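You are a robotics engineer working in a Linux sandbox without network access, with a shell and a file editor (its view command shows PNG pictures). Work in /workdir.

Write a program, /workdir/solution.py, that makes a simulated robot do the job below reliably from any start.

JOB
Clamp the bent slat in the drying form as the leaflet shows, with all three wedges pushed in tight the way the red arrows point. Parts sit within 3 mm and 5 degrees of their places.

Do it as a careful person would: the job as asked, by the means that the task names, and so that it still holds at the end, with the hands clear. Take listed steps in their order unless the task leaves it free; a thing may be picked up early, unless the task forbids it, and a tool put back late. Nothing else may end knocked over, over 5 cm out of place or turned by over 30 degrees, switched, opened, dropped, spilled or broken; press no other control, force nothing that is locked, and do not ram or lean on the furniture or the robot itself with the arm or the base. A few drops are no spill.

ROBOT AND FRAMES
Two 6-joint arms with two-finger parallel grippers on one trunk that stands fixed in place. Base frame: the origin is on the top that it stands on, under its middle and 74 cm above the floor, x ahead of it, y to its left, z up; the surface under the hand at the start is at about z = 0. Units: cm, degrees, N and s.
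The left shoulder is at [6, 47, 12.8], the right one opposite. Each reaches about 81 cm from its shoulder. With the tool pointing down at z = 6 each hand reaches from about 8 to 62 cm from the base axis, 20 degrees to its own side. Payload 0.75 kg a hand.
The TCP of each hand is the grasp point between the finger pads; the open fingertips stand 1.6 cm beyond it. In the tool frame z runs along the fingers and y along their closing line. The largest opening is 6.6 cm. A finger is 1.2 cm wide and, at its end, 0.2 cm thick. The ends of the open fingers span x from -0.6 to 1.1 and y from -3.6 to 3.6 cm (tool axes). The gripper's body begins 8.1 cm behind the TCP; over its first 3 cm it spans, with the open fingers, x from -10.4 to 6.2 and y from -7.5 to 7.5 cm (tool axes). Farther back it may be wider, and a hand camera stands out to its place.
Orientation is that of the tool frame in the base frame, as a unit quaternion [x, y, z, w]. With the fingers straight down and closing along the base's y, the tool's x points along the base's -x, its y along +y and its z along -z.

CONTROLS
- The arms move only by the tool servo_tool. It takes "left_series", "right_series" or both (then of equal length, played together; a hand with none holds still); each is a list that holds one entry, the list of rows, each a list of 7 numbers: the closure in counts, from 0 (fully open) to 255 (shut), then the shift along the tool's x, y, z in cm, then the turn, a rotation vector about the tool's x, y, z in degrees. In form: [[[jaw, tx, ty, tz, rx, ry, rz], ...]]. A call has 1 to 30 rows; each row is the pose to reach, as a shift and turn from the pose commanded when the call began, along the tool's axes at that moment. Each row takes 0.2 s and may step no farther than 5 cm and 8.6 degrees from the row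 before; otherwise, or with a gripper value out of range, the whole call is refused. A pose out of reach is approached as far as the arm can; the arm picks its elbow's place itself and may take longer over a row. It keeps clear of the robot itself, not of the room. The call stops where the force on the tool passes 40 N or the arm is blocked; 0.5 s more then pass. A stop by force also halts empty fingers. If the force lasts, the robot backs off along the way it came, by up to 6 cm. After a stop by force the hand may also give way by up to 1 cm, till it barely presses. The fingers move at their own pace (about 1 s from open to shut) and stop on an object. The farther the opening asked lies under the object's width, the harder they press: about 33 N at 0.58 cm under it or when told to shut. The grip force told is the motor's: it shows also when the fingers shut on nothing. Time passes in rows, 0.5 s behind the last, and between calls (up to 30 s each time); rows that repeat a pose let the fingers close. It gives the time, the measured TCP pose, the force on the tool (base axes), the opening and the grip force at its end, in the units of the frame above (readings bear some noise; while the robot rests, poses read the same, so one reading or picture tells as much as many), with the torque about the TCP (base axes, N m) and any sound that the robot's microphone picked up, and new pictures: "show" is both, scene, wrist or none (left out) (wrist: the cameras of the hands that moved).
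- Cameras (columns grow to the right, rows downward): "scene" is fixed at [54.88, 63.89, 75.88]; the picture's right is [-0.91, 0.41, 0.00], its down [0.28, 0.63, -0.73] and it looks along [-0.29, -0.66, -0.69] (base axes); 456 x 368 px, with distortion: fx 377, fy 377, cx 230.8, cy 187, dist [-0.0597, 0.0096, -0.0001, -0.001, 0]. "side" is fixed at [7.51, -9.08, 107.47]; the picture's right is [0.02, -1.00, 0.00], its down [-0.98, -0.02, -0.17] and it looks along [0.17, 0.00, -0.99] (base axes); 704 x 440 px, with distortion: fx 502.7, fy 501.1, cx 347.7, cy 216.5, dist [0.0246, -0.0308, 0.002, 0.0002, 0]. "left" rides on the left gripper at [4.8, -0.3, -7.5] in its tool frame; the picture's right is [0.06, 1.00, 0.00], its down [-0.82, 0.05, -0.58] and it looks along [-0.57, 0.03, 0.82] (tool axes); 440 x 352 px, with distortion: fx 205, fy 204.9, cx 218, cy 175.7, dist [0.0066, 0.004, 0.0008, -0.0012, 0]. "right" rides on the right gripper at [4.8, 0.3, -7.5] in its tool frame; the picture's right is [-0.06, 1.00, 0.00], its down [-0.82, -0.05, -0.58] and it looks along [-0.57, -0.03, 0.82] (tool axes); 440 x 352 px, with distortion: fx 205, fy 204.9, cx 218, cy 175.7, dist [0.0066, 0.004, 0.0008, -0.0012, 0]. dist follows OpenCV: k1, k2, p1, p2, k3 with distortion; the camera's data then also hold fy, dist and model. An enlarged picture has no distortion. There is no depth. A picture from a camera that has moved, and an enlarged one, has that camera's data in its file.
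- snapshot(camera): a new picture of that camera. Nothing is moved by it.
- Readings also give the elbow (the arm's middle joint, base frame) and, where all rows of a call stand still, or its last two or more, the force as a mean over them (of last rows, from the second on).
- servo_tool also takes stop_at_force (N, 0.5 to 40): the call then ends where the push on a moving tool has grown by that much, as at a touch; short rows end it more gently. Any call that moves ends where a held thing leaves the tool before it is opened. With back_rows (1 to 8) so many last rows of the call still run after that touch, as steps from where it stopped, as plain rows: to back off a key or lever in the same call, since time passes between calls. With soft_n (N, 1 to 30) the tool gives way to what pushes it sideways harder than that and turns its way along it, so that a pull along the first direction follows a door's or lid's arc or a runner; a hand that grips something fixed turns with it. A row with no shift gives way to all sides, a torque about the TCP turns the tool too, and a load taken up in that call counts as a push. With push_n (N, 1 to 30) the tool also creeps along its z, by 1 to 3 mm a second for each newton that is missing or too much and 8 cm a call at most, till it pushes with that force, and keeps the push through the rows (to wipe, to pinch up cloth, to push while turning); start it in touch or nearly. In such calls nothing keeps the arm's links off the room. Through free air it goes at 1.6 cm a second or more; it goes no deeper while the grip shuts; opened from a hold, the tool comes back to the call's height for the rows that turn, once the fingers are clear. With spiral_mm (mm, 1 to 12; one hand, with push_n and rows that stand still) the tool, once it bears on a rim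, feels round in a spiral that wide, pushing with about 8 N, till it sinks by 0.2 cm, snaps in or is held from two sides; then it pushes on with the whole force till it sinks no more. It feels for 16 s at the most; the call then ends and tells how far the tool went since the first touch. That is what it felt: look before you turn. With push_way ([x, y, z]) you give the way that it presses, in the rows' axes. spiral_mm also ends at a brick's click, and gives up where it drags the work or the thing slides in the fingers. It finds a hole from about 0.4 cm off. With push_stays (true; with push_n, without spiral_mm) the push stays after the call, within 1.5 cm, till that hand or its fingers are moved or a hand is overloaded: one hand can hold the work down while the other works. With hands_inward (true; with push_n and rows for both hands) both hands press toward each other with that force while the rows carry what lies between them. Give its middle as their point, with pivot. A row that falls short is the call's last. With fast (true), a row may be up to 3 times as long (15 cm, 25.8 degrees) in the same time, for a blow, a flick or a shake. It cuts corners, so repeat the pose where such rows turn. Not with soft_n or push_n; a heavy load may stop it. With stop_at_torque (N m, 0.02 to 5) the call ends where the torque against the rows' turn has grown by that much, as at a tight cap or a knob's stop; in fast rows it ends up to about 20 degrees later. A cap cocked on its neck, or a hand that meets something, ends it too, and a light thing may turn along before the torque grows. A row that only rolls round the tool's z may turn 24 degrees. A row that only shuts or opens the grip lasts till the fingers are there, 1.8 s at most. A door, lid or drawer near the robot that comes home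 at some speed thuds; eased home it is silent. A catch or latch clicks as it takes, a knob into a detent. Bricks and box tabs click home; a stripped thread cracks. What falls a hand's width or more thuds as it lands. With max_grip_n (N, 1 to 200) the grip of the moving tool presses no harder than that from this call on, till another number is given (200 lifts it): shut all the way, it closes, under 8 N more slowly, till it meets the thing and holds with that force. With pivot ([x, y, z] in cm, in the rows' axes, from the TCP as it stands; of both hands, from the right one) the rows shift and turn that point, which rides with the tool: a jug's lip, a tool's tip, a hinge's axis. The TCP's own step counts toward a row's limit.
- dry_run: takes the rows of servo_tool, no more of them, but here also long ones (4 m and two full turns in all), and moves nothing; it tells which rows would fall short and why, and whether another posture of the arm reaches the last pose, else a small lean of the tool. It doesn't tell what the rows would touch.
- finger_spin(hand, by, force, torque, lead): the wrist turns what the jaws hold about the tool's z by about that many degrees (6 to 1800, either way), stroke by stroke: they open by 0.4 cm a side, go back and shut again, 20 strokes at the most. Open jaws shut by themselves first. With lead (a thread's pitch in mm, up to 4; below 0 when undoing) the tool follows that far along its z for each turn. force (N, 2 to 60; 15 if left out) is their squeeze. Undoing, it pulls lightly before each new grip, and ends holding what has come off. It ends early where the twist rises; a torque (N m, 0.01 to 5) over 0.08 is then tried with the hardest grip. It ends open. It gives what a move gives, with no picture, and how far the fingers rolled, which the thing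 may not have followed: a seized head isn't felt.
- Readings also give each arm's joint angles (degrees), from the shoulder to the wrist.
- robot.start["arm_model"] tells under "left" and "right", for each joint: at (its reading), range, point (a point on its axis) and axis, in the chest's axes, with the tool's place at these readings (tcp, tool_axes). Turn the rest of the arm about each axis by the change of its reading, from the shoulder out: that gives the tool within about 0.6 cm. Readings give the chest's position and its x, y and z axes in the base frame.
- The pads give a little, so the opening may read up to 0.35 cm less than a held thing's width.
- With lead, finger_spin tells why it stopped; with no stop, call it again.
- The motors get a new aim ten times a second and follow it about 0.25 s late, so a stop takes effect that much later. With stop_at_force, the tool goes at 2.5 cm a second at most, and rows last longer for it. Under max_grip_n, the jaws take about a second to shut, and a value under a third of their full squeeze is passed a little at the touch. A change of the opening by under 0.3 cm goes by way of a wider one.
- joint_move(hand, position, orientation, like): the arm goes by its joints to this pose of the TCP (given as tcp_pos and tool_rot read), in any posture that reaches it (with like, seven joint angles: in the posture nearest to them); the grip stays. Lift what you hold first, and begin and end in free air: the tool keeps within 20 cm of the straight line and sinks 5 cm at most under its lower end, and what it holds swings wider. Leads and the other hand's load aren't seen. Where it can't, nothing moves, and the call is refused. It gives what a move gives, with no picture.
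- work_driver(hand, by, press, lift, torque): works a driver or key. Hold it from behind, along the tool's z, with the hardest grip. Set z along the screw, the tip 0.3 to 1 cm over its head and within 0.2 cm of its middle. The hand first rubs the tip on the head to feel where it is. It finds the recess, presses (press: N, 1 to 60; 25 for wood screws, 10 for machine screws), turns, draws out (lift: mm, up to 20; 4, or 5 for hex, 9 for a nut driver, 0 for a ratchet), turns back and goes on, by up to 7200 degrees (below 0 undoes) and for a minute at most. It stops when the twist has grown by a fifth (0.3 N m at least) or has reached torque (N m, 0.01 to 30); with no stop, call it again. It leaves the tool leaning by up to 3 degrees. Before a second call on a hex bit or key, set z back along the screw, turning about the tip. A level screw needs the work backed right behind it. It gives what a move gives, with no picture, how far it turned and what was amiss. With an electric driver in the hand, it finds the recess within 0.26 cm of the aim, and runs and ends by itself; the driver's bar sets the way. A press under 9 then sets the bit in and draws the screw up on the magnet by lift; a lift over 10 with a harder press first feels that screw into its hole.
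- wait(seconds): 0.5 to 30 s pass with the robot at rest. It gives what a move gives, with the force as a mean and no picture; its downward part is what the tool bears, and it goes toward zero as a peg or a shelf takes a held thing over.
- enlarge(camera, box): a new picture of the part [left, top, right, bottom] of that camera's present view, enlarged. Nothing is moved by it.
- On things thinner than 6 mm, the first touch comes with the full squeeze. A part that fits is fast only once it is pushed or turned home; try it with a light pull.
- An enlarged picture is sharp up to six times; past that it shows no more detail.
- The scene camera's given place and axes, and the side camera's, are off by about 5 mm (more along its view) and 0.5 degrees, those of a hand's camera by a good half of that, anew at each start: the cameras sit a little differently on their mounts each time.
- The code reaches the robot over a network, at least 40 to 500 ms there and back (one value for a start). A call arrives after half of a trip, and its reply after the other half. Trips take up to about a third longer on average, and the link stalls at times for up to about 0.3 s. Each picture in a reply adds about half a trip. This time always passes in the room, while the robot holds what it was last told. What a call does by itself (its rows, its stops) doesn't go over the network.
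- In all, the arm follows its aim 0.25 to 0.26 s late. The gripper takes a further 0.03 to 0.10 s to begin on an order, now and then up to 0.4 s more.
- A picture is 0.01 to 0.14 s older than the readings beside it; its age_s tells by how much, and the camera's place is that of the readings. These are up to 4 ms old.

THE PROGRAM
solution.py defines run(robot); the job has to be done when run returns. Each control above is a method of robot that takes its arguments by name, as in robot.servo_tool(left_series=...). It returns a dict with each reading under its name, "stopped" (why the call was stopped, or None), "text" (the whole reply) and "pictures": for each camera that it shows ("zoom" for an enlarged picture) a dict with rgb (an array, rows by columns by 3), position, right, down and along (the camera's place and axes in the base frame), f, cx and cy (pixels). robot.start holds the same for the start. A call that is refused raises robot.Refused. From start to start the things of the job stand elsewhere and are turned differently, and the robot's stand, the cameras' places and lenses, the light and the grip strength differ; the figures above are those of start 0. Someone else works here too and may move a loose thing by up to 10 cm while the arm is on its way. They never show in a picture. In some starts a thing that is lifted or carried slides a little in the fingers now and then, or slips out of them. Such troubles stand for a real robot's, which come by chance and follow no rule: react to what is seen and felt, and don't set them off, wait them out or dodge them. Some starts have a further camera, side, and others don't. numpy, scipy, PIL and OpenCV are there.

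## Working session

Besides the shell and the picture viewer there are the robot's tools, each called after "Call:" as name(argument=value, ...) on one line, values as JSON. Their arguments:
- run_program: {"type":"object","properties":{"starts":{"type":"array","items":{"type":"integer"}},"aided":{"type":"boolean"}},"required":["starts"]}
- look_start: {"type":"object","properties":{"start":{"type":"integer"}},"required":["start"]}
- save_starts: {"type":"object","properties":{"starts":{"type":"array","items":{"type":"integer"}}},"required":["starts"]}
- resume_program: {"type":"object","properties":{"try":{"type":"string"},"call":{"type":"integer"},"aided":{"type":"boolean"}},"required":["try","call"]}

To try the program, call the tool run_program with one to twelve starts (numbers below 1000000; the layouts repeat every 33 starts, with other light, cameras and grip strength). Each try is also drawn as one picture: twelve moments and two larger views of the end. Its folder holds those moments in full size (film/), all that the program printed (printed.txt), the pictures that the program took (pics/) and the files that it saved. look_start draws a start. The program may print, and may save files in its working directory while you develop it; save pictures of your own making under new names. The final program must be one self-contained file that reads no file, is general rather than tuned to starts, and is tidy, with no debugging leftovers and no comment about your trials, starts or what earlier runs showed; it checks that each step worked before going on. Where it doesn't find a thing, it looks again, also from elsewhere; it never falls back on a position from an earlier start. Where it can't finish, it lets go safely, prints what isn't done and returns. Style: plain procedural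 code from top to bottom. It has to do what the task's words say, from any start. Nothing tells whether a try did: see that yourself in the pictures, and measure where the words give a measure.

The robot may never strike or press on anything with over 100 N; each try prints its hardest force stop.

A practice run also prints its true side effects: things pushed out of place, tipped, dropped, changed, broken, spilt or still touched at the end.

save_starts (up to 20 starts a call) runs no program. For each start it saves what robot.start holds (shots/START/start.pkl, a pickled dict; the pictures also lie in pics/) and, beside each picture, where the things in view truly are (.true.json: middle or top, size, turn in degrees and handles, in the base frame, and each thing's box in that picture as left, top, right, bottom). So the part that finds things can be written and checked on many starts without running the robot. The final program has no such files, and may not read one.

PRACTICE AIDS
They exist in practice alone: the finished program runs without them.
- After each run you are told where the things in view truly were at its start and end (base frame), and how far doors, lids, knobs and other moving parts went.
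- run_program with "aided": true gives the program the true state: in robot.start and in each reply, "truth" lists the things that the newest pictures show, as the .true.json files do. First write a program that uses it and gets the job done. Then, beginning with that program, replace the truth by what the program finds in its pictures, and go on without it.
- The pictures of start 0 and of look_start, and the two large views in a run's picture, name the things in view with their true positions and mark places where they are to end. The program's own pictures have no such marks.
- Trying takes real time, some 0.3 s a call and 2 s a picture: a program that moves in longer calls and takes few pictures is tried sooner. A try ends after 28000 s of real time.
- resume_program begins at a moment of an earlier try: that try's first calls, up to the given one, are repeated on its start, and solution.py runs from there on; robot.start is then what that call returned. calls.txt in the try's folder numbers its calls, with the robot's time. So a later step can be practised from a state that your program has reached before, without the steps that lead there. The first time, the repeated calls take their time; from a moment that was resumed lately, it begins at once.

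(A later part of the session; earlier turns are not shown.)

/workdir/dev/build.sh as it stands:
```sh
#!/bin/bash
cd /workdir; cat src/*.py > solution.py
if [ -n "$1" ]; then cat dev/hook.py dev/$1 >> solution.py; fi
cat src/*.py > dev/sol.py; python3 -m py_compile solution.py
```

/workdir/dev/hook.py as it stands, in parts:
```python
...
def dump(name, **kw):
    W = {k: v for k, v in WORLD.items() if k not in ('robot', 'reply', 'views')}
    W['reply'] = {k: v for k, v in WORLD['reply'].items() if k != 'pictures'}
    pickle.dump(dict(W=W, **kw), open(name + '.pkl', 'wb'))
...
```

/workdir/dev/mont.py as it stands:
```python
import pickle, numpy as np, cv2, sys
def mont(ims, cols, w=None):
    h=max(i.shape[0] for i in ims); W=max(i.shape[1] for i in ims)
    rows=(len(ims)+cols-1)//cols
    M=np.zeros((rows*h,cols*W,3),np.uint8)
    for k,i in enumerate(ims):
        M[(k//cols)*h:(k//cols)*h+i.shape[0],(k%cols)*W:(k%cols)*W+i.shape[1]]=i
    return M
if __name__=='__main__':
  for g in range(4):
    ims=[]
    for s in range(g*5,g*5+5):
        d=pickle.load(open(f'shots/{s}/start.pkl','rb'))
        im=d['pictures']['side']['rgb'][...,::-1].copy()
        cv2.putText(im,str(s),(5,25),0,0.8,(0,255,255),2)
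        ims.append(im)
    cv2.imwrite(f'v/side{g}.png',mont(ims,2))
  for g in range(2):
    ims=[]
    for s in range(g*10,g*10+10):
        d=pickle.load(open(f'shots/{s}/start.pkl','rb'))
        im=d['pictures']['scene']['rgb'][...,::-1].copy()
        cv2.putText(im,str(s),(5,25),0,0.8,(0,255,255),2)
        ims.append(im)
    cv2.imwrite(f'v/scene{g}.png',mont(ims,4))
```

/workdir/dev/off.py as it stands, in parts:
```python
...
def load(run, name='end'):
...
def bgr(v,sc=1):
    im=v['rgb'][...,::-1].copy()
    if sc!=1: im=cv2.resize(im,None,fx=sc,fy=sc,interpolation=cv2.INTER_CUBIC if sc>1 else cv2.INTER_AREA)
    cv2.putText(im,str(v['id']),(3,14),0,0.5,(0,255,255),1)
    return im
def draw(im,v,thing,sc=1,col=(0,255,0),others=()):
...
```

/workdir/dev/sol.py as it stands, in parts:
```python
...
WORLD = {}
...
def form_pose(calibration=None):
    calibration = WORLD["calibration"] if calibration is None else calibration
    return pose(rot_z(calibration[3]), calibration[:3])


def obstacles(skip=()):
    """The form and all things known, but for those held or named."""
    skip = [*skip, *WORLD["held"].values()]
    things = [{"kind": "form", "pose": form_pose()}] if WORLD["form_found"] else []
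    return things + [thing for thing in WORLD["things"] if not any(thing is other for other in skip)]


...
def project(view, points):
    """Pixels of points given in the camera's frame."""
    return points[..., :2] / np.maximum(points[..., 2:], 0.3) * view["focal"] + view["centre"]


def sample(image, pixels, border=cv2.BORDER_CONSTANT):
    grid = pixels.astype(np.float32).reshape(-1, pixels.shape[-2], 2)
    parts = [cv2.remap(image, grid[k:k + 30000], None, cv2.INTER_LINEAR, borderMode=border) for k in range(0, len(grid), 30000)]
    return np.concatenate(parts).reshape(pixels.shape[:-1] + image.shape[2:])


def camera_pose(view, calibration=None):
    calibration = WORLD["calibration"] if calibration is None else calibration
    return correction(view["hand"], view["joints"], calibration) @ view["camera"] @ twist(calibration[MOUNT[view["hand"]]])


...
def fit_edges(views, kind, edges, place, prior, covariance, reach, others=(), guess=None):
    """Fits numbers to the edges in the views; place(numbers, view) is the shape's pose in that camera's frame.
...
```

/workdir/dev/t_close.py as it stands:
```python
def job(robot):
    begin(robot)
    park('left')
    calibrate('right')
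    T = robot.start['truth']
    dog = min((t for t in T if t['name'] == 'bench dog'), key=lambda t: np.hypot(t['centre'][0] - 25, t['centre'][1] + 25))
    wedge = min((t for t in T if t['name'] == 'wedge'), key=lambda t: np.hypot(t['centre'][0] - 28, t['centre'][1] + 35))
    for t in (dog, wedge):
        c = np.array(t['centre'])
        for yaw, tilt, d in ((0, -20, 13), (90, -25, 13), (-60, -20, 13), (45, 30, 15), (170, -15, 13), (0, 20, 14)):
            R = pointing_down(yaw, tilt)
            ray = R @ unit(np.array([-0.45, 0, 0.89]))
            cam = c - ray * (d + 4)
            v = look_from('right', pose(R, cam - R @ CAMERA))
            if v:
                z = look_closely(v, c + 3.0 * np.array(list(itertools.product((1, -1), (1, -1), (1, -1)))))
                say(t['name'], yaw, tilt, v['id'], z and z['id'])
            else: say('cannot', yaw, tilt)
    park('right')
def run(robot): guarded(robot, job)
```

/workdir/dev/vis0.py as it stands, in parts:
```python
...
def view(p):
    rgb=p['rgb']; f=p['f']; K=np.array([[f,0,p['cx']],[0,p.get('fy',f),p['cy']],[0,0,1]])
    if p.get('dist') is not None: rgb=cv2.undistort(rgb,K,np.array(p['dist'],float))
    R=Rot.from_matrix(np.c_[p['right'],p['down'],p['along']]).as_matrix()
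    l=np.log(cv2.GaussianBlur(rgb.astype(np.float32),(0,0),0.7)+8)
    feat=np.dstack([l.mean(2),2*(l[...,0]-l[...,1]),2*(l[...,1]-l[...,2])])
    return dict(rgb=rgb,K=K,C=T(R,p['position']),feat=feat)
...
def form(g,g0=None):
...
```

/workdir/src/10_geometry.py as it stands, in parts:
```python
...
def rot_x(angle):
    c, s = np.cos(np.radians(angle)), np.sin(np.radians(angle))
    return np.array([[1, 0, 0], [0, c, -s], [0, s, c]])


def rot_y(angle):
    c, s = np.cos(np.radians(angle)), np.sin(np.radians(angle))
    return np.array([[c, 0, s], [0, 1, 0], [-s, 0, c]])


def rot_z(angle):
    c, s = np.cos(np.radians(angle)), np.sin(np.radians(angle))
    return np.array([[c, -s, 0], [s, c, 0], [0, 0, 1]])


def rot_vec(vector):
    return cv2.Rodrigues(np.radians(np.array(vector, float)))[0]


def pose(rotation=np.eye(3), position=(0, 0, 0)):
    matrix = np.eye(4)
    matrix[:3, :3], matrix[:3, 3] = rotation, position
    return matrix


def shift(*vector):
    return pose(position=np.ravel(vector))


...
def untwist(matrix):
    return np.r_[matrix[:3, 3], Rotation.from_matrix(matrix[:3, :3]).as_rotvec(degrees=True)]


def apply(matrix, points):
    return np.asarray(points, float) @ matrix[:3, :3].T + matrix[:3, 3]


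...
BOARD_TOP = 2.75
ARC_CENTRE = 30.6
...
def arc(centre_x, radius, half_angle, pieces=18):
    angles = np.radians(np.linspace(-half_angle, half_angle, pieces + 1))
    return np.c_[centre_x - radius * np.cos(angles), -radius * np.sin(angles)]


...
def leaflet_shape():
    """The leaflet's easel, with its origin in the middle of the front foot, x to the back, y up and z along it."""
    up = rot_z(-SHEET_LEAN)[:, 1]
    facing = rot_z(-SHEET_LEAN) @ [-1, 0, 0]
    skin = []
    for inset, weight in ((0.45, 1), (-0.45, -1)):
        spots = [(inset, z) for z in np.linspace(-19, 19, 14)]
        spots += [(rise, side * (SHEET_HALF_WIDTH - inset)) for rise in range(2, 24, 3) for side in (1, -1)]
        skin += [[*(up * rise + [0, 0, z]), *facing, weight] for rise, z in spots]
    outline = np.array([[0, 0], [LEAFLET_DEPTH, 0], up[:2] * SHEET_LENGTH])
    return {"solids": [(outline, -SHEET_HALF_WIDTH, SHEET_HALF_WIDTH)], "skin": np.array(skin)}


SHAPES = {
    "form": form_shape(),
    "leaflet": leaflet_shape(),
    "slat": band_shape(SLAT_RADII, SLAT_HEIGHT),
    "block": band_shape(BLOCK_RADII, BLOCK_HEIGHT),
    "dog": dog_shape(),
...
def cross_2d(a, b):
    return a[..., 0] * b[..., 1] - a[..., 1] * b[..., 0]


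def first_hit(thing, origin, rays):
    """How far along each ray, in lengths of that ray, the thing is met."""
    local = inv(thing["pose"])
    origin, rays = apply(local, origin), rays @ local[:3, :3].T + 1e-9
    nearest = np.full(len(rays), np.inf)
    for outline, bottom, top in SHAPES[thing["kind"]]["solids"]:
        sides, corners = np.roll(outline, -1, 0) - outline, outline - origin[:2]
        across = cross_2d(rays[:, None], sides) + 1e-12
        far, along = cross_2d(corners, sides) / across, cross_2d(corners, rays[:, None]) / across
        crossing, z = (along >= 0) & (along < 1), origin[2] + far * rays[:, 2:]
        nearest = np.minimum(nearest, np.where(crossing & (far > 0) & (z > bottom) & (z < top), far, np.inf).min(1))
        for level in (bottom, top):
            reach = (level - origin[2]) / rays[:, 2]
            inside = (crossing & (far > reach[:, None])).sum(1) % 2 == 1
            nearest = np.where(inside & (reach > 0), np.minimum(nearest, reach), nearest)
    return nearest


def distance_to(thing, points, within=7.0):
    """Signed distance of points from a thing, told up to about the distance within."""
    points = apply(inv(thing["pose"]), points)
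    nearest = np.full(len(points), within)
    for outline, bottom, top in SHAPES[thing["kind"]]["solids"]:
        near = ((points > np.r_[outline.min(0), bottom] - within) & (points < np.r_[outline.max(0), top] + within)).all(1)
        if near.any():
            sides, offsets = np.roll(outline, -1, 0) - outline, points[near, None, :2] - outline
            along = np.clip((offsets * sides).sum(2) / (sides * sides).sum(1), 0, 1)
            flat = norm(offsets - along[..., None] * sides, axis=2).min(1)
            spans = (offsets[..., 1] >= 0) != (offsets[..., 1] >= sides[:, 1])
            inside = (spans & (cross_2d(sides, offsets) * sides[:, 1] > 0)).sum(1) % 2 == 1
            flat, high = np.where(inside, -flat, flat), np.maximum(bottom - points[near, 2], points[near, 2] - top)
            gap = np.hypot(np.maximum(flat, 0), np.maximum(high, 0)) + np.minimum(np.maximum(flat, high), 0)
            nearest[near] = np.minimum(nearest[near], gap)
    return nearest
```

View /workdir/v/a.png

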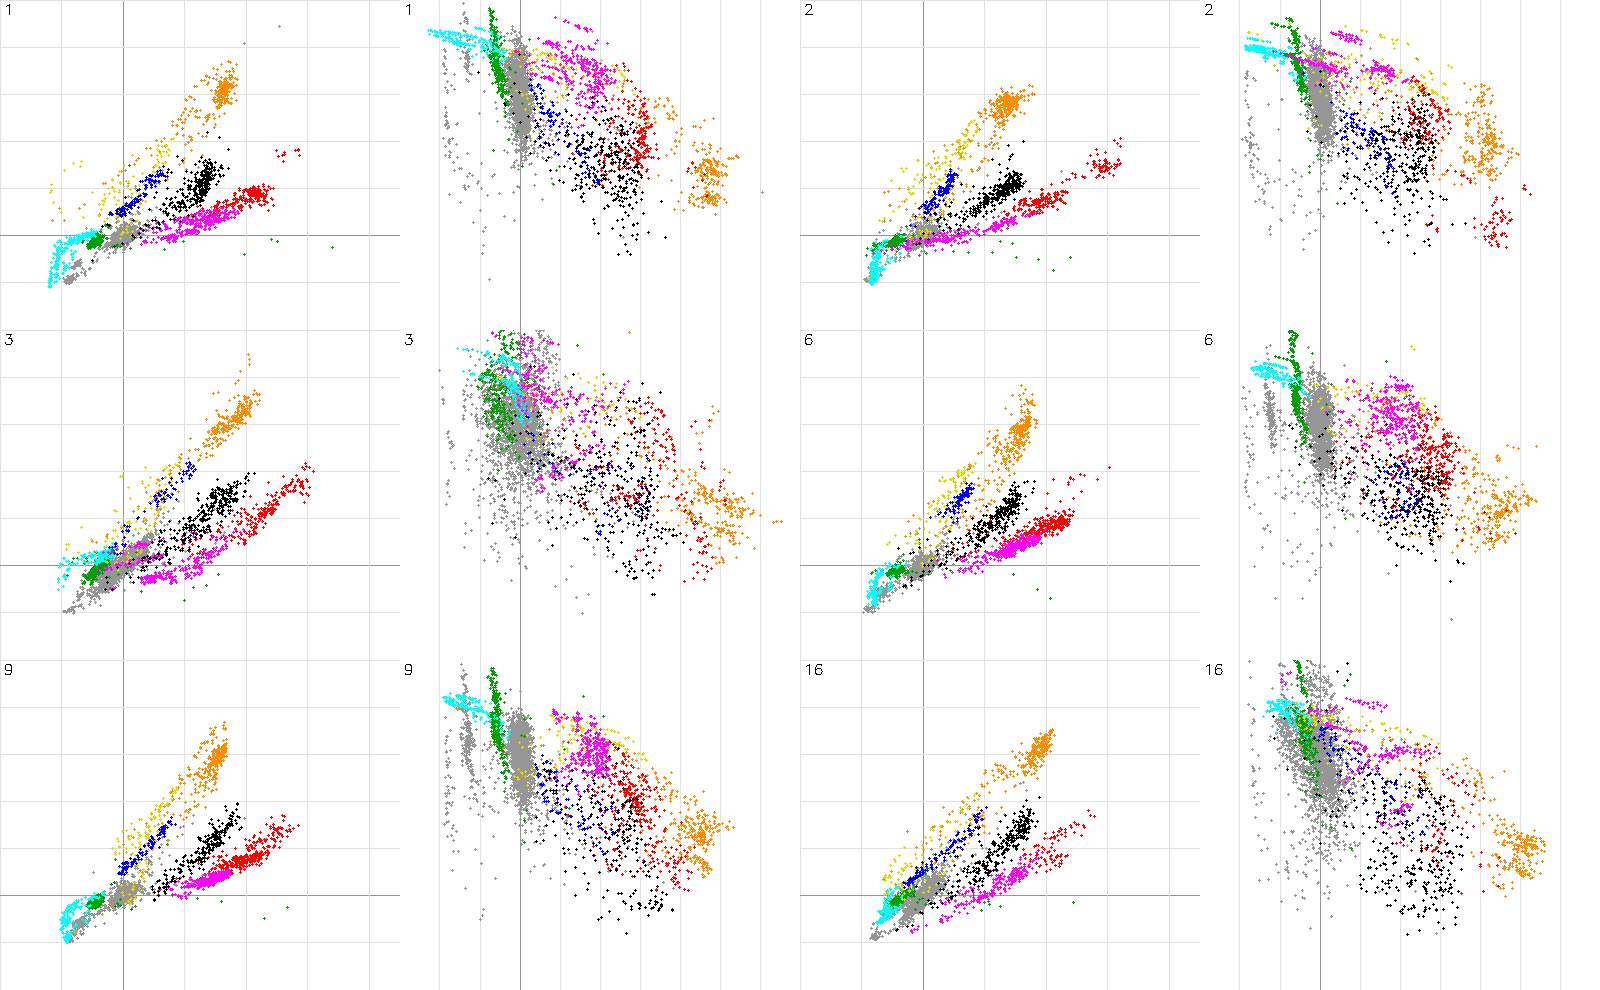

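```bash
cd /workdir && python3 - <<'E'
import sys; sys.path.insert(0,'dev')
from off import *
F=pickle.load(open('dev/fitted2.pkl','rb'))
for s in (1,3,9,16):
    a=F[s,'acc']['table_abs']; print(s); print(a.T)
ims=[]
for s in (3,16,2):
    d,vs=load(f'008_start{s}')
    ims+=[bgr(vs[k],0.9) for k in (0,4,6,11)]
cv2.imwrite('v/a.png',mont(ims,4))
E
```

```text
1
[[4.94 4.86 4.39 4.97 4.92 5.05 4.68 4.67 4.59 4.46 4.49 4.87 4.79 4.63 4.81 4.77 4.87 4.9  4.98]
 [0.24 0.25 0.25 0.24 0.24 0.23 0.24 0.24 0.25 0.25 0.25 0.22 0.22 0.23 0.22 0.22 0.22 0.22 0.21]
 [0.25 0.26 0.26 0.25 0.25 0.25 0.25 0.25 0.24 0.25 0.25 0.22 0.22 0.22 0.22 0.22 0.22 0.22 0.22]]
3
[[4.57 4.81 4.3  4.67 4.94 5.04 4.48 4.35 4.5  4.24 4.11 4.96 4.16 4.72 4.89 4.71 4.7  4.96 4.98]
 [0.16 0.21 0.18 0.19 0.18 0.17 0.14 0.13 0.13 0.14 0.17 0.19 0.17 0.22 0.19 0.21 0.2  0.19 0.19]
 [0.15 0.23 0.18 0.2  0.2  0.2  0.14 0.12 0.12 0.13 0.17 0.23 0.2  0.26 0.21 0.24 0.23 0.22 0.22]]
9
[[4.65 4.96 4.58 4.93 4.92 4.82 4.66 4.75 4.75 4.51 4.38 4.94 4.58 4.93 4.87 4.9  4.9  5.02 4.93]
 [0.18 0.18 0.19 0.18 0.18 0.17 0.18 0.17 0.18 0.18 0.19 0.2  0.21 0.21 0.2  0.21 0.2  0.2  0.2 ]
 [0.2  0.21 0.21 0.2  0.2  0.2  0.19 0.18 0.19 0.19 0.21 0.22 0.22 0.23 0.22 0.23 0.22 0.21 0.21]]
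16
[[5.09 4.96 4.1  5.1  5.08 5.21 4.73 4.32 4.35 4.21 4.37 5.11 5.04 4.51 5.02 4.99 4.99 5.07 5.16]
 [0.12 0.15 0.14 0.11 0.13 0.12 0.13 0.14 0.15 0.15 0.14 0.12 0.1  0.12 0.11 0.12 0.12 0.12 0.11]
 [0.09 0.13 0.13 0.1  0.11 0.11 0.1  0.11 0.13 0.14 0.12 0.08 0.06 0.07 0.07 0.07 0.07 0.07 0.06]]
```

View /workdir/v/a.png

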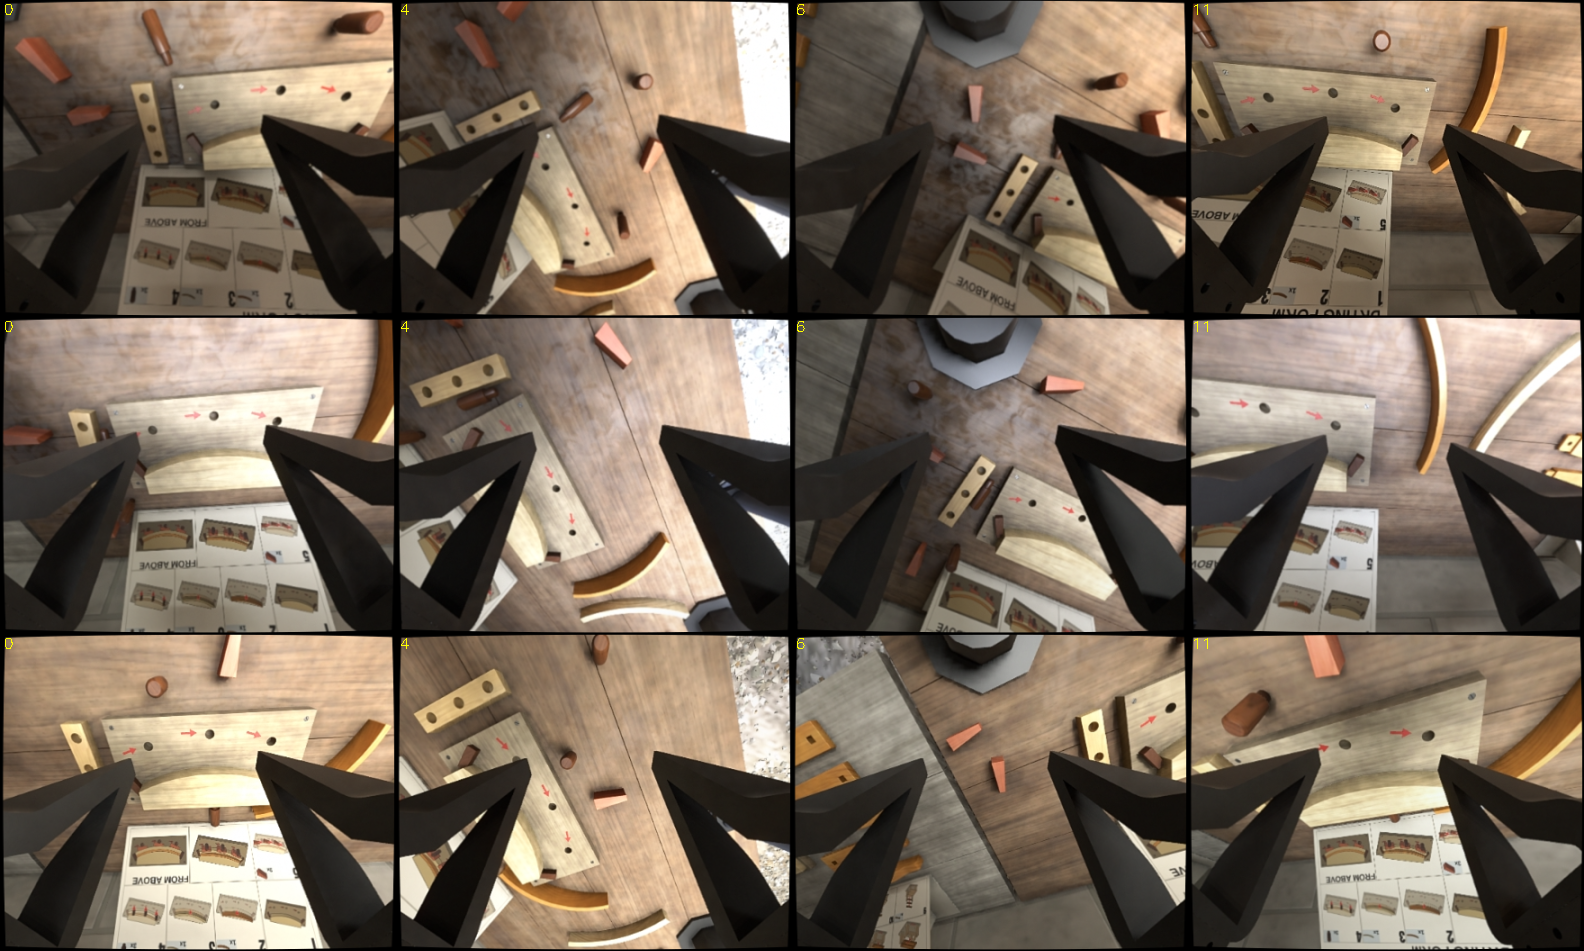

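```bash
cd /workdir && python3 - <<'E'
p='src/10_geometry.py'; s=open(p).read()
old=s[s.index("def first_hit"):s.index("def distance_to")]
new='''def first_hit(thing, origin, rays):
    """How far along each ray, in lengths of that ray, the thing is met."""
    local = inv(thing["pose"])
    origin, all_rays = apply(local, origin), rays @ local[:3, :3].T + 1e-9
    nearest = np.full(len(rays), np.inf)
    for outline, bottom, top in SHAPES[thing["kind"]]["solids"]:
        box = (np.array([[*outline.min(0), bottom], [*outline.max(0), top]]) - origin)[:, None] / all_rays
        near = np.maximum(box.min(0).max(1), 0) < box.max(0).min(1)
        if not near.any():
            continue
        rays = all_rays[near]
        sides, corners = np.roll(outline, -1, 0) - outline, outline - origin[:2]
        across = cross_2d(rays[:, None], sides) + 1e-12
        far, along = cross_2d(corners, sides) / across, cross_2d(corners, rays[:, None]) / across
        crossing, z = (along >= 0) & (along < 1), origin[2] + far * rays[:, 2:]
        hit = np.where(crossing & (far > 0) & (z > bottom) & (z < top), far, np.inf).min(1)
        for level in (bottom, top):
            reach = (level - origin[2]) / rays[:, 2]
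            inside = (crossing & (far > reach[:, None])).sum(1) % 2 == 1
            hit = np.where(inside & (reach > 0), np.minimum(hit, reach), hit)
        nearest[near] = np.minimum(nearest[near], hit)
    return nearest


'''
open(p,'w').write(s.replace(old,new))
E
cat > src/40_finding.py <<'E'


# ---------------------------------------------------------------- finding the parts

def pixel_rays(view, step):
    """The camera's place, and rays of unit depth through the middles of squares of pixels."""
    rows, columns = (np.arange(size // step) * step + (step - 1) / 2 for size in view["mask"].shape)
    flat = (np.dstack(np.meshgrid(columns, rows)) - view["centre"]) / view["focal"]
    camera = camera_pose(view)
    return camera[:3, 3], np.dstack([flat, np.ones(flat.shape[:2])]) @ camera[:3, :3].T


def depth_map(view, things, step):
    """Depth of the given things for each square of pixels; zero where the fingers hide the scene."""
    eye, rays = pixel_rays(view, step)
    depth = np.min([first_hit(thing, eye, rays.reshape(-1, 3)) for thing in things], axis=0).reshape(rays.shape[:2])
    return np.where(view["mask"][step // 2::step, step // 2::step][:len(depth), :depth.shape[1]] > 0, 0, np.minimum(depth, 500))


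def against_table(view):
    """Features less those of the table nearby, which takes out the light's colour and its fall-off."""
    eye, rays = pixel_rays(view, 8)
    spots = eye - rays * eye[2] / np.minimum(rays[..., 2:], -1e-3)
    table = (depth_map(view, obstacles(), 8) == 500) & (abs(spots[..., :2] - [28, 0]) < [32, 58]).all(2)
    coarse = view["features"][4::8, 4::8][:len(rays), :rays.shape[1]]
    samples = WORLD["table_colours"][view["hand"]]
    if table.mean() > 0.15 or not samples:
        samples.append(np.median(coarse[table], axis=0))
    usual = np.median(samples, axis=0)
    weight = np.float32(table * np.exp(-norm((coarse - usual) / [1.0, 0.09, 0.09], axis=2) ** 2))[..., None]
    sums = cv2.GaussianBlur(np.dstack([coarse * weight, weight]), (0, 0), view["focal"][0] / 50)
    local = np.float32((sums[..., :3] + 0.003 * usual) / (sums[..., 3:] + 0.003))
    return view["features"] - cv2.resize(local, view["mask"].shape[::-1])
E
dev/build.sh t_close.py
cat > dev/gmm.py <<'E'
import sys; sys.path.insert(0,'dev')
from off import *
F=pickle.load(open('dev/fitted.pkl','rb'))
acc={}; rng=np.random.default_rng(0)
for s in F:
    d,vs=load(f'008_start{s}'); T=F[s]; WORLD['things']=[t for t in T if t['kind']=='leaflet']; WORLD['table_colours']={'left':[],'right':[]}
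    for v in vs:
        rel=against_table(v)[1::2,1::2]
        D=np.array([depth_map(v,[t],2) for t in [{'kind':'form','pose':form_pose()}]+T]); lab=D.argmin(0); lab[D.min(0)==500]=-1; lab[D.min(0)==0]=-2
        eye,rays=pixel_rays(v,2); spots=eye-rays*eye[2]/np.minimum(rays[...,2:],-1e-3); tab=(abs(spots[...,:2]-[28,-5])<[33,52]).all(2)
        for k,nm in [(-1,'table'),(0,'form')]+[(i+1,t['kind']) for i,t in enumerate(T)]:
            m=cv2.erode(np.uint8(lab==k),np.ones((2,2) if k>0 else (5,5)))>0
            if k==-1: m&=tab
            x=rel[m]
            if len(x): acc.setdefault(nm,[]).append(x[rng.permutation(len(x))[:250]])
acc={k:np.vstack(a) for k,a in acc.items()}; print({k:len(a) for k,a in acc.items()}); pickle.dump(acc,open('dev/acc.pkl','wb'))
E
time python3 dev/gmm.py
cat > dev/gmm2.py <<'E'
import pickle, numpy as np
np.set_printoptions(precision=2, suppress=True, linewidth=200)
acc=pickle.load(open('dev/acc.pkl','rb')); rng=np.random.default_rng(1)
def tr(x): return np.c_[x[:,0],x[:,1]+x[:,2],x[:,1]-x[:,2]]
def em(x,K):
    best=None
    for rep in range(6):
        mu=x[rng.integers(len(x),size=K)]; sd=np.tile(x.std(0),(K,1)); w=np.ones(K)/K*.9; w0=.1
        for it in range(80):
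            L=w*np.exp(-.5*(((x[:,None]-mu)/sd)**2).sum(2))/sd.prod(1); L0=w0*np.exp(-.5*((x/[1,.4,.2])**2).sum(1))/.08
            tot=L.sum(1)+L0+1e-9; r=L/tot[:,None]; n=r.sum(0)+1e-6; w=n/len(x); w0=min(1-w.sum(),.04)
            mu=r.T@x/n[:,None]; sd=np.sqrt(np.einsum('nk,nkd->kd',r,(x[:,None]-mu)**2)/n[:,None]+np.array([.06,.02,.008])**2)
        ll=np.log(tot).mean()
        if best is None or ll>best[0]: best=(ll,w,mu,sd)
    return best
for k,K in (('table',3),('form',3),('wedge',3),('dog',3),('slat',4),('block',4),('stand',3)):
    x=tr(acc[k]); x=x[rng.permutation(len(x))[:8000]]; ll,w,mu,sd=em(x,K); print(k)
    for j in np.argsort(-w): print('  ',np.round(np.r_[w[j],mu[j],sd[j]],2).tolist())
E
python3 dev/gmm2.py
```

```text
{'table': 55750, 'form': 52919, 'slat': 30352, 'dog': 27528, 'wedge': 33409, 'stand': 37062, 'leaflet': 43927, 'block': 21908}
table
   [0.9, 0.01, -0.0, 0.0, 0.1, 0.03, 0.02]
   [0.07, -0.25, -0.21, -0.01, 0.55, 0.13, 0.03]
   [0.03, -0.34, 0.05, 0.0, 0.18, 0.06, 0.03]
form
   [0.6, 0.28, -0.09, -0.06, 0.19, 0.04, 0.02]
   [0.25, 0.51, -0.1, -0.11, 0.24, 0.09, 0.03]
   [0.14, -0.52, 0.19, -0.06, 0.5, 0.19, 0.13]
wedge
   [0.47, -0.39, 0.59, 0.23, 0.39, 0.13, 0.04]
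   [0.37, 0.23, 0.33, 0.21, 0.12, 0.08, 0.03]
   [0.16, 0.12, 0.11, 0.1, 0.31, 0.12, 0.06]
dog
   [0.43, -0.58, 0.49, 0.05, 0.22, 0.09, 0.03]
   [0.35, -0.2, 0.17, 0.1, 0.22, 0.14, 0.04]
   [0.21, -1.17, 0.55, 0.04, 0.34, 0.13, 0.05]
slat
   [0.35, -0.85, 0.93, -0.28, 0.22, 0.08, 0.05]
   [0.34, 0.24, 0.3, -0.22, 0.13, 0.17, 0.06]
   [0.2, -0.47, 0.67, -0.2, 0.26, 0.11, 0.08]
   [0.11, -0.03, 0.12, -0.04, 0.23, 0.14, 0.05]
block
   [0.52, 0.49, -0.23, -0.07, 0.11, 0.09, 0.05]
   [0.18, -0.64, 0.36, -0.14, 0.16, 0.08, 0.03]
   [0.17, -0.28, 0.15, -0.11, 0.16, 0.07, 0.02]
   [0.13, 0.15, -0.07, -0.07, 0.17, 0.07, 0.03]
stand
   [0.61, 0.55, 0.06, -0.15, 0.13, 0.07, 0.04]
   [0.34, -0.07, 0.2, -0.15, 0.25, 0.09, 0.05]
   [0.05, -0.84, 0.61, -0.25, 0.25, 0.15, 0.1]
real	1m24.198s
user	1m14.916s
sys	0m1.889s
```

```bash
cd /workdir && python3 - <<'E'
p='src/40_finding.py'; s=open(p).read()
s=s.replace('''# ---------------------------------------------------------------- finding the parts
''','''# ---------------------------------------------------------------- finding the parts
# Each material's looks against the table: share, then mean and spread of brightness, saturation and redness.

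COLOURS = {
    "table": [(0.88, 0.01, 0, 0, 0.12, 0.04, 0.02), (0.07, -0.25, -0.21, -0.01, 0.55, 0.13, 0.03),
              (0.05, -0.5, 0.05, 0, 0.4, 0.07, 0.03)],
    "form": [(0.6, 0.28, -0.09, -0.06, 0.19, 0.04, 0.02), (0.25, 0.51, -0.1, -0.11, 0.24, 0.09, 0.03),
             (0.15, -0.52, 0.19, -0.06, 0.5, 0.19, 0.13)],
    "wedge": [(0.47, -0.39, 0.59, 0.23, 0.45, 0.15, 0.045), (0.4, 0.23, 0.33, 0.21, 0.15, 0.09, 0.035),
              (0.13, 0.25, 0.08, 0.1, 0.25, 0.12, 0.04)],
    "dog": [(0.5, -0.58, 0.49, 0.05, 0.25, 0.1, 0.035), (0.25, -0.25, 0.2, 0.08, 0.25, 0.13, 0.035),
            (0.25, -1.17, 0.55, 0.04, 0.38, 0.14, 0.05)],
    "slat": [(0.38, -0.85, 0.93, -0.28, 0.26, 0.1, 0.05), (0.38, 0.24, 0.3, -0.22, 0.15, 0.17, 0.06),
             (0.24, -0.47, 0.67, -0.2, 0.28, 0.12, 0.07)],
    "block": [(0.52, 0.49, -0.23, -0.07, 0.14, 0.1, 0.05), (0.18, -0.64, 0.36, -0.14, 0.2, 0.09, 0.03),
              (0.17, -0.28, 0.15, -0.11, 0.18, 0.08, 0.025), (0.13, 0.15, -0.07, -0.07, 0.17, 0.07, 0.03)],
    "stand": [(0.6, 0.55, 0.06, -0.15, 0.16, 0.09, 0.04), (0.34, -0.07, 0.2, -0.15, 0.25, 0.09, 0.05),
              (0.06, -0.84, 0.61, -0.25, 0.25, 0.15, 0.1)],
}
NEEDED = {"stand": 1, "slat": 1, "block": 1, "wedge": 3, "dog": 3}

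# The ways in which a part can rest: its axes, how usual that is, and by how many degrees its tilt is open.
RESTS = {
    "stand": [(np.eye(3), 1, 0.3)],
    "slat": [(np.eye(3), 1, 0.3), (rot_y(90), 0.8, 2), (rot_y(-90), 0.8, 5)],
    "block": [(np.eye(3), 1, 0.3), (rot_y(90), 0.8, 2), (rot_y(-90), 0.8, 5)],
    "wedge": [(np.eye(3), 1, 0.3), (rot_y(-5.7) @ rot_x(90), 0.85, 1), (rot_y(-90), 0.8, 1)],
    "dog": [(np.eye(3), 1, 0.3), (rot_y(90), 1, 1.5), (rot_y(180), 0.85, 0.3), (rot_y(35), 0.88, 8),
            (rot_y(62), 0.88, 8), (rot_y(118), 0.8, 8)],
}
ANCHORS = {
    "stand": [[x, 0, 0] for x in (-6, -3, 0, 3, 6)],
    "slat": np.c_[arc(30.6, 30.6, 24, 12), np.zeros(13)],
    "block": np.c_[arc(32.2, 32.2, 24, 12), np.zeros(13)],
    "wedge": [[x, 0, 0] for x in (-2, -0.7, 0.7, 2)],
    "dog": [[0, 0, z] for z in (-2.4, -0.8, 0.8, 2.4)],
}

''')
s=s.replace('''    table = (depth_map(view, obstacles(), 8) == 500)''','''    table = (depth_map(view, fixtures(), 8) == 500)''')
s=s.replace('''def against_table''','''def fixtures():
    return [thing for thing in obstacles() if thing["kind"] in ("form", "leaflet")]


def against_table''')
s+='''

def likeness(view):
    """For each kind of part, how much each pixel looks like it (from -1 to 1), and the fixtures' depth."""
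    if "likeness" not in view:
        light, red, yellow = np.moveaxis(against_table(view), 2, 0)
        colour = (light, red + yellow, red - yellow)
        density = {name: sum(share / np.prod(numbers[3:]) * np.exp(-0.5 * sum(
            ((channel - mean) / spread) ** 2 for channel, mean, spread in zip(colour, numbers[:3], numbers[3:])))
            for share, *numbers in swatches).astype(np.float32) for name, swatches in COLOURS.items()}
        form, view["depth"] = (cv2.resize(np.float32(depth_map(view, things, 3)), light.shape[::-1], interpolation=cv2.INTER_NEAREST)
                               for things in (fixtures()[:1], fixtures()))
        behind = np.where(form < 500, density["form"], density["table"]) + np.where(view["depth"] < form, 60, 3)
        parts = sum(density[kind] for kind in NEEDED)
        view["likeness"] = {kind: np.float32(2 * density[kind] / (0.85 * density[kind] + 0.15 * parts + behind) - 1)
                            for kind in NEEDED}
    return view["likeness"]


def evidence(views, kind, known, around, radius):
    """Per view: the camera, and a picture of likeness and free depth from which the known parts are taken out."""
    layers = []
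    for view in views:
        to_camera = inv(camera_pose(view))
        spot = apply(to_camera, around)
        slant = (np.array(view["mask"].shape[::-1]) / 2 + 10) / view["focal"]
        if (abs(spot[:2]) - slant * spot[2] < radius * np.hypot(1, slant)).all():
            layer = np.dstack([likeness(view)[kind], view["depth"]])
            for thing in known:
                blank_out(layer, view, to_camera, thing)
            layers.append((view, to_camera, layer))
    return layers


def blank_out(layer, view, to_camera, thing):
    for outline, bottom, top in SHAPES[thing["kind"]]["solids"]:
        pieces = [outline] if len(outline) < 20 else [outline[[k, k + 1, -k - 2, -k - 1]] for k in range(len(outline) // 2 - 1)]
        for piece in pieces:
            points = apply(to_camera @ thing["pose"], [[*corner, z] for corner in piece for z in (bottom, top)])
            if points[:, 2].min() > 1:
                hull = cv2.convexHull(np.int32(np.round(project(view, points))))
                cv2.fillConvexPoly(layer, hull, (0, 0))
                cv2.polylines(layer, [hull], True, (0, 0), 3)


def rate_poses(layers, kind, poses, thinning=1):
    """For each pose, the likeness summed over the part's outline in all views, and the area seen."""
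    skin = SHAPES[kind]["skin"][::thinning].astype(np.float32)
    merit, area = np.zeros(len(poses)), np.zeros(len(poses))
    for view, to_camera, layer in layers:
        placed = np.float32(to_camera @ poses)
        axes = placed[:, :3, :3].transpose(0, 2, 1)
        points = skin[:, :3] @ axes + placed[:, None, :3, 3]
        facing = np.maximum(-np.einsum("nmk,nmk->nm", skin[:, 3:6] @ axes, points), 0) / norm(points, axis=2)
        found = sample(layer, project(view, points))
        weight = facing * skin[:, 6] * thinning * (found[..., 1] > points[..., 2] - 0.5) * (points[..., 2] > 2)
        merit, area = merit + (weight * found[..., 0]).sum(1), area + weight.sum(1)
    return merit, area


def support_height(points):
    x, y, _ = np.moveaxis(apply(inv(form_pose()), points), -1, 0)
    former = (np.hypot(x - ARC_CENTRE, y) < 29.7) & (abs(y) < 13.3) & (x < 8)
    return WORLD["calibration"][2] + np.where(former, 6.0, np.where((abs(x) < 8.6) & (abs(y) < 17.6), BOARD_TOP, 0))


def set_down(kind, poses):
    """The poses, lowered or raised till the part rests on the table or the form."""
    edges = SHAPES[kind]["edges"]
    points = edges[::len(edges) // 120 + 1, :3] @ poses[:, :3, :3].transpose(0, 2, 1) + poses[:, None, :3, 3]
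    poses = poses.copy()
    poses[:, 2, 3] += (support_height(points) - points[..., 2]).max(1)
    return poses


def likely_spots(layers, around, radius, count):
    """Places over which the views agree best that there is something of the right colour."""
    xs, ys = (np.arange(max(middle - radius, low), min(middle + radius, high), 0.6)
              for middle, low, high in zip(around, (-8, -72), (70, 60)))
    grid = np.dstack([*np.meshgrid(xs, ys), np.zeros((len(ys), len(xs)))])
    grid[..., 2] = support_height(grid)
    merit = []
    for height in (1.2, 2.6, 4.4):
        total, seen = 0, 0.7
        for view, to_camera, layer in layers:
            points = apply(to_camera, grid + [0, 0, height])
            found = sample(layer, project(view, points))
            visible = (found[..., 1] > points[..., 2]) & (points[..., 2] > 2)
            total, seen = total + visible * found[..., 0], seen + visible
        merit.append(total / seen)
    merit = cv2.GaussianBlur(np.maximum(merit[0], 0) + np.maximum(np.minimum(merit[0], merit[1]), 0) * 0.5
                             + np.maximum(np.min(merit, axis=0), 0) * 0.3, (0, 0), 1.2)
    spots = []
    while len(spots) < count and merit.max() > 0.05:
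        spots.append(grid.reshape(-1, 3)[merit.argmax()])
        merit[norm(grid - spots[-1], axis=2) < 3.5] = 0
    return spots


def best_rest(layers, kind, spot):
    """The resting pose near a spot that explains the views best."""
    random, results = np.random.default_rng(0), []
    for axes, usual, loose in RESTS[kind]:
        turns = [rot_z(yaw) @ axes for yaw in range(0, 360, 12 if kind in ("slat", "block") else 20)]
        poses = set_down(kind, np.array([pose(turn, spot - turn @ anchor) for turn in turns for anchor in ANCHORS[kind]]))
        merit, _ = rate_poses(layers, kind, poses, 3)
        if results and merit.max() < 0.25 * max(result[0] for result in results):
            continue
        poses = poses[np.argsort(-merit)[:8]]
        for size in (0.9, 0.6, 0.35, 0.2):
            steps = random.normal(size=(56, 4)) * size * [1, 1, 6 if kind in ("slat", "block") else 15, 2 * loose * (loose > 3)]
            tried = [shift(x, y, 0) @ pose(rot_z(yaw) @ parent[:3, :3] @ rot_y(tilt), parent[:3, 3])
                     for (x, y, yaw, tilt), parent in zip(steps, itertools.cycle(poses))]
            poses = set_down(kind, np.r_[poses, tried])
            merit, area = rate_poses(layers, kind, poses)
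            order = np.argsort(-merit)[:5]
            poses = poses[order]
        results.append((merit[order[0]] * usual, area[order[0]], poses[0], loose))
    merit, area, found, loose = max(results, key=lambda result: result[0])
    return {"kind": kind, "pose": found, "loose": loose, "merit": merit, "area": area}


def measure(views, thing, spread, reach):
    """A thing's pose fitted to its edges, and the share of them found; spread is by the base's axes."""
    start = thing["pose"]

    def moved(numbers):
        return pose(rot_vec(numbers[3:]) @ start[:3, :3], start[:3, 3] + numbers[:3])

    cameras = {id(view): inv(camera_pose(view)) for view in views}
    others = [other for other in obstacles([thing]) if other["kind"] != thing["kind"] or
              norm(other["pose"][:3, 3] - start[:3, 3]) > 2]
    numbers, _, share, found = fit_edges(views, thing["kind"], SHAPES[thing["kind"]]["edges"],
                                         lambda trial, view: cameras[id(view)] @ moved(trial), np.zeros(6),
                                         np.diag(np.square(spread)), reach, others)
    return moved(numbers), share * min(1, found / 20)


def search(views, kind, count, around=(30, -5, 0), radius=75, known=()):
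    """Up to count parts of a kind that the views show within a radius, the clearest first."""
    known, found = [thing for thing in known if thing["kind"] in NEEDED], []
    size = np.ptp(SHAPES[kind]["edges"][:, :3], axis=0).max()
    layers = evidence(views, kind, known, around, radius + size)
    if not layers:
        return []
    for spot in likely_spots(layers, around, radius, 2 * count + 3):
        layers = evidence(views, kind, known + found, spot, size)
        thing = best_rest(layers, kind, spot)
        thing["clarity"] = thing["merit"] / (thing["area"] + 0.4 * size ** 1.5)
        if thing["clarity"] > 0.15:
            nearest = sorted((view for view, _, _ in layers), key=lambda view: norm(view["camera"][:3, 3] - spot))[:6]
            thing["pose"], thing["share"] = measure(nearest, thing, [0.4, 0.4, 0.1, thing["loose"], thing["loose"], 5], 0.5)
            if thing["share"] > 0.33:
                found.append(thing)
    return sorted(found, key=lambda thing: -thing["clarity"] * thing["share"])[:count]


def find_leaflet(views):
    """The leaflet's easel behind the form: where the sheet's pale rim stands out most."""
    skin = SHAPES["leaflet"]["skin"]
    inner, outer = skin[skin[:, 6] > 0, :3], skin[skin[:, 6] < 0, :3]
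    pale = [np.dstack([cv2.GaussianBlur(view["features"] @ np.float32([1, -1, -1]), (0, 0), 1.5),
                       np.float32(view["mask"] == 0)]) for view in views]
    best = np.array([17, 0, 0])
    for spans, steps in (((12, 20, 15), (1.0, 1.3, 3)), ((1, 2, 3), (0.25, 0.4, 0.75))):
        tried = best + np.array(list(itertools.product(*(np.arange(-span, span + 0.01, step) for span, step in zip(spans, steps)))))
        poses = np.array([form_pose() @ pose(rot_z(yaw) @ rot_x(90), (x, y, 0)) for x, y, yaw in tried])
        merit = np.zeros(len(poses))
        for view, image in zip(views, pale):
            placed = np.float32(inv(camera_pose(view)) @ poses)
            a, b = (sample(image, project(view, np.float32(rim) @ placed[:, :3, :3].transpose(0, 2, 1) + placed[:, None, :3, 3]))
                    for rim in (inner, outer))
            merit += (np.clip(a[..., 0] - b[..., 0], -0.3, 0.6) * (a[..., 1] * b[..., 1] > 0.99)).sum(1)
        best = tried[merit.argmax()]
    return {"kind": "leaflet", "pose": poses[merit.argmax()]}
'''
open(p,'w').write(s)
p='src/10_geometry.py'; s=open(p).read()
s=s.replace("((0.45, 1), (-0.45, -1))","((0.75, 1), (-0.75, -1))")
open(p,'w').write(s)
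E
dev/build.sh t_close.py
cat > dev/det.py <<'E'
import sys,time; sys.path.insert(0,'dev')
from off import *
F=pickle.load(open('dev/fitted.pkl','rb'))
for s in map(int,sys.argv[1:]):
    d,vs=load(f'008_start{s}'); T=F[s]; WORLD['things']=[]; WORLD['table_colours']={'left':[],'right':[]}
    vs=[v for v in vs if v['id'] not in (1,2,12,13)]
    t0=time.time(); L=find_leaflet([v for v in vs if v['hand']=='right']); WORLD['things'].append(L); tl=[t for t in T if t['kind']=='leaflet']
    print('==',s,'leaflet',L['pose'][:3,3],'err',untwist(inv(tl[0]['pose'])@L['pose']) if tl else None,'%.1fs'%(time.time()-t0))
    for kind,n in NEEDED.items():
        t0=time.time(); r=search(vs,kind,n+1,known=WORLD['things']); line=''
        for i,t in enumerate(r):
            m=min((x for x in T if x['kind']==kind),key=lambda x:norm(x['pose'][:3,3]-t['pose'][:3,3])); e=norm(m['pose'][:3,3]-t['pose'][:3,3])
            ax=2 if kind=='dog' else 0; a=np.degrees(np.arccos(np.clip(m['pose'][:3,ax]@t['pose'][:3,ax],-1,1)))
            line+=' [%s%s e%.1f a%.0f c%.2f s%.2f]'%('EXTRA ' if i>=n else '',np.round(t['pose'][:2,3]).astype(int),e,a,t['clarity'],t['share'])
        print(' ',kind,line,'MISSING' if len(r)<n else '','%.1fs'%(time.time()-t0)); WORLD['things']+=r[:n]
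E
export OMP_NUM_THREADS=1; (python3 dev/det.py 1 2 3 > /tmp/a.txt 2>&1 &  python3 dev/det.py 4 5 16 > /tmp/b.txt 2>&1; wait); cat /tmp/a.txt /tmp/b.txt
```

```text
== 1 leaflet [ 52.65 -12.05  -0.15] err [ 0.1  -0.15 -0.65  0.   -0.64 -0.  ] 1.6s
  stand  [[ 35 -35] e0.1 a180 c0.76 s0.93] [EXTRA [22 56] e91.1 a92 c0.26 s0.58]  4.6s
  slat  [[29 18] e0.1 a0 c0.53 s0.69] [EXTRA [30 60] e41.9 a88 c0.17 s0.37]  5.7s
  block  [[32 32] e0.1 a1 c0.77 s0.92]  6.3s
  wedge  [[ 21 -38] e0.0 a1 c0.79 s0.87] [[ 21 -22] e0.1 a0 c0.71 s0.90] [[ 41 -45] e0.1 a0 c0.82 s0.77]  3.7s
  dog  [[ 47 -30] e0.0 a0 c0.71 s0.80] [[ 47 -13] e0.2 a0 c0.52 s0.73] [[ 48 -21] e0.1 a1 c0.62 s0.61]  8.1s
== 2 leaflet [ 53.81 -11.62  -0.01] err [ 0.76 -0.01  0.12  0.   -0.8  -0.  ] 1.8s
  stand  [[ 35 -35] e0.3 a180 c0.75 s0.88] [EXTRA [31 55] e89.8 a89 c0.42 s0.41]  4.5s
  slat  [[41 12] e0.5 a2 c0.57 s0.70]  5.8s
  block  [[32 34] e0.4 a0 c0.66 s0.78]  5.2s
  wedge  [[ 31 -54] e0.1 a0 c0.78 s0.93] [[ 22 -57] e0.1 a1 c0.64 s0.85] MISSING 2.0s
  dog  [[ 22 -19] e0.0 a0 c0.69 s0.79] [[ 10 -31] e0.0 a0 c0.58 s0.76] [[ 49 -10] e0.3 a178 c0.61 s0.57]  6.1s
== 3 leaflet [46.61 -9.54 -0.17] err [-0.05 -0.17  0.12  0.    0.11  0.  ] 1.8s
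  stand  [[ 34 -25] e0.1 a0 c0.28 s0.84]  4.9s
  slat  [[31 25] e0.1 a0 c0.50 s0.63] [EXTRA [39 70] e45.1 a89 c0.20 s0.47]  6.0s
  block  [[48 -4] e44.8 a111 c0.45 s0.38] [EXTRA [16 67] e41.1 a88 c0.23 s0.37]  8.0s
  wedge  [[ 31 -36] e0.2 a0 c0.68 s0.92] [[ 21 -40] e0.0 a0 c0.67 s0.83] MISSING 2.8s
  dog  [[20  6] e0.1 a0 c0.67 s0.77] [[ 20 -21] e0.2 a176 c0.56 s0.86] [[  7 -21] e0.2 a0 c0.49 s0.67] [EXTRA [ 31 -38] e19.9 a98 c0.23 s0.58]  6.5s
== 4 leaflet [53.81 -1.12 -0.01] err [ 0.76 -0.01 -0.08  0.   -0.14 -0.  ] 1.8s
  stand  [[ 35 -25] e0.1 a180 c0.62 s0.76]  4.7s
  slat  [[23 23] e0.1 a0 c0.51 s0.53]  4.8s
  block  [[34 36] e0.2 a1 c0.76 s0.91] [EXTRA [ 31 -56] e92.4 a99 c0.52 s0.40]  7.1s
  wedge  [[ 45 -40] e0.1 a0 c0.77 s0.85] [[ 49 -11] e0.2 a0 c0.75 s0.79] [[ 35 -34] e0.2 a170 c0.64 s0.55] [EXTRA [ 35 -34] e0.3 a168 c0.25 s0.51]  5.2s
  dog  [[ 50 -28] e0.1 a0 c0.80 s0.81] [[ 35 -21] e0.1 a0 c0.45 s0.74] [[ 15 -16] e0.1 a0 c0.34 s0.91]  7.4s
== 5 leaflet [50.77  7.98 -0.05] err [-0.28 -0.05 -0.18  0.   -0.69 -0.  ] 1.9s
  stand  [[ 34 -25] e0.1 a0 c0.60 s0.77]  4.6s
  slat  [[29 23] e0.0 a0 c0.47 s0.62] [EXTRA [30 68] e45.1 a86 c0.18 s0.44]  6.3s
  block  MISSING 8.5s
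  wedge  [[ 56 -25] e0.1 a0 c0.89 s0.89] [[ 17 -21] e0.0 a0 c0.78 s0.99] [[ 24 -39] e0.1 a0 c0.74 s0.92]  4.0s
  dog  [[ 52 -34] e0.1 a0 c0.78 s0.92] [[19 -3] e0.1 a0 c0.75 s0.70] [[ 31 -22] e0.3 a13 c0.50 s0.84]  7.2s
== 16 leaflet [ 53.48 -10.85  -0.1 ] err None 1.9s
  stand  [[ 35 -35] e0.1 a180 c0.70 s0.89] [EXTRA [ 67 -42] e31.9 a102 c0.27 s0.44]  5.2s
  slat  [[24 17] e0.2 a0 c0.35 s0.61]  7.5s
  block  MISSING 7.9s
  wedge  [[ 56 -38] e0.1 a0 c0.74 s0.83] [[  9 -29] e0.1 a0 c0.74 s0.82] [[ 31 -46] e0.2 a1 c0.61 s0.90]  2.9s
  dog  [[ 50 -31] e0.1 a0 c0.74 s0.83] [[ 34 -32] e0.1 a176 c0.51 s0.60] MISSING 5.4s
```

```bash
cd /workdir && cat > dev/det2.py <<'E'
import sys,time; sys.path.insert(0,'dev')
from off import *
F=pickle.load(open('dev/fitted.pkl','rb')); ims=[]
for s,kind,idx in ((3,'block',1),(5,'block',1),(16,'block',1),(2,'wedge',5),(3,'wedge',5),(16,'dog',2)):
    d,vs=load(f'008_start{s}'); T=F[s]; WORLD['things']=[]; WORLD['table_colours']={'left':[],'right':[]}
    vs=[v for v in vs if v['id'] not in (1,2,12,13)]
    WORLD['things'].append(find_leaflet([v for v in vs if v['hand']=='right']))
    for v in vs: likeness(v)
    t=T[idx]; Ls=evidence(vs,kind,[],t['pose'][:3,3],3); r=[(rate_poses([l],kind,t['pose'][None]),l[0]) for l in Ls]
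    print(s,kind,t['pose'][:3,3],[(v['id'],round(m[0]),round(a[0])) for (m,a),v in r])
    print('  seeds',[np.round(x[:2]).astype(int).tolist() for x in likely_spots(evidence(vs,kind,[],(30,-5,0),100),(30,-5,0),75,12)])
    for _,v in sorted(r,key=lambda x:-x[0][1][0])[:1]:
        im=bgr(v,.9); draw(im,v,t,.9); ims+=[im,cv2.resize(cv2.cvtColor(np.uint8((v['likeness'][kind]+1)*127),cv2.COLOR_GRAY2BGR),None,fx=.9,fy=.9)]
cv2.imwrite('v/a.png',mont(ims,4))
E
python3 dev/det2.py
```

```text
3 block [47.83 40.87  1.28] [(3, 0, 0), (4, 12, 29), (6, 0, 0), (11, 2, 9), (15, 26, 59), (16, 17, 41), (17, 31, 66), (18, 29, 42)]
  seeds [[15, -56], [12, -59], [57, -56], [17, 56], [18, -56], [65, -33], [48, 8], [8, -59], [-2, 27], [42, 38], [-6, 13], [35, 38]]
5 block [43.05 41.07  1.42] [(3, 0, 0), (4, 3, 7), (5, 0, 0), (11, 13, 14), (15, 53, 60), (16, 55, 61), (17, 57, 61), (18, 59, 67)]
  seeds [[39, -57], [34, -56], [45, -58], [57, -57], [30, -56], [20, -57], [42, -59], [15, -58], [15, -62], [44, 41], [48, 42], [53, -56]]
16 block [26.32 29.58  1.32] [(4, 82, 103), (5, 0, 0), (11, 55, 64), (14, 30, 36), (16, 22, 24), (17, 51, 66), (18, 46, 58)]
  seeds [[45, -67], [41, -65], [34, -66], [38, -65], [30, -66], [46, -70], [48, -67], [50, -70], [64, -34], [18, -66], [66, -65], [68, -34]]
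2 wedge [18.03 -8.2   2.01] [(0, -6, 10), (3, -5, 15), (4, -4, 20), (5, -2, 21), (10, 10, 15), (11, 7, 8), (14, 0, 0), (17, 6, 7)]
  seeds [[32, -54], [22, -58], [29, -53], [21, -55], [20, -8], [16, -7]]
3 wedge [ 9.46 -6.64  2.14] [(4, -3, 17), (5, -1, 23), (6, -3, 11), (18, 0, 0)]
  seeds [[30, -35], [21, -40], [30, -39], [18, -40], [7, -8], [25, -39], [8, -4], [30, -32]]
16 dog [ 21.21 -49.89   3.81] [(6, 3, 9), (7, -2, 5), (18, 0, 0)]
  seeds [[50, -32], [36, -32], [33, -31], [20, -50], [56, -37], [37, -26], [36, 5], [53, -40], [0, 37], [54, -32], [59, -37], [41, 52]]
```

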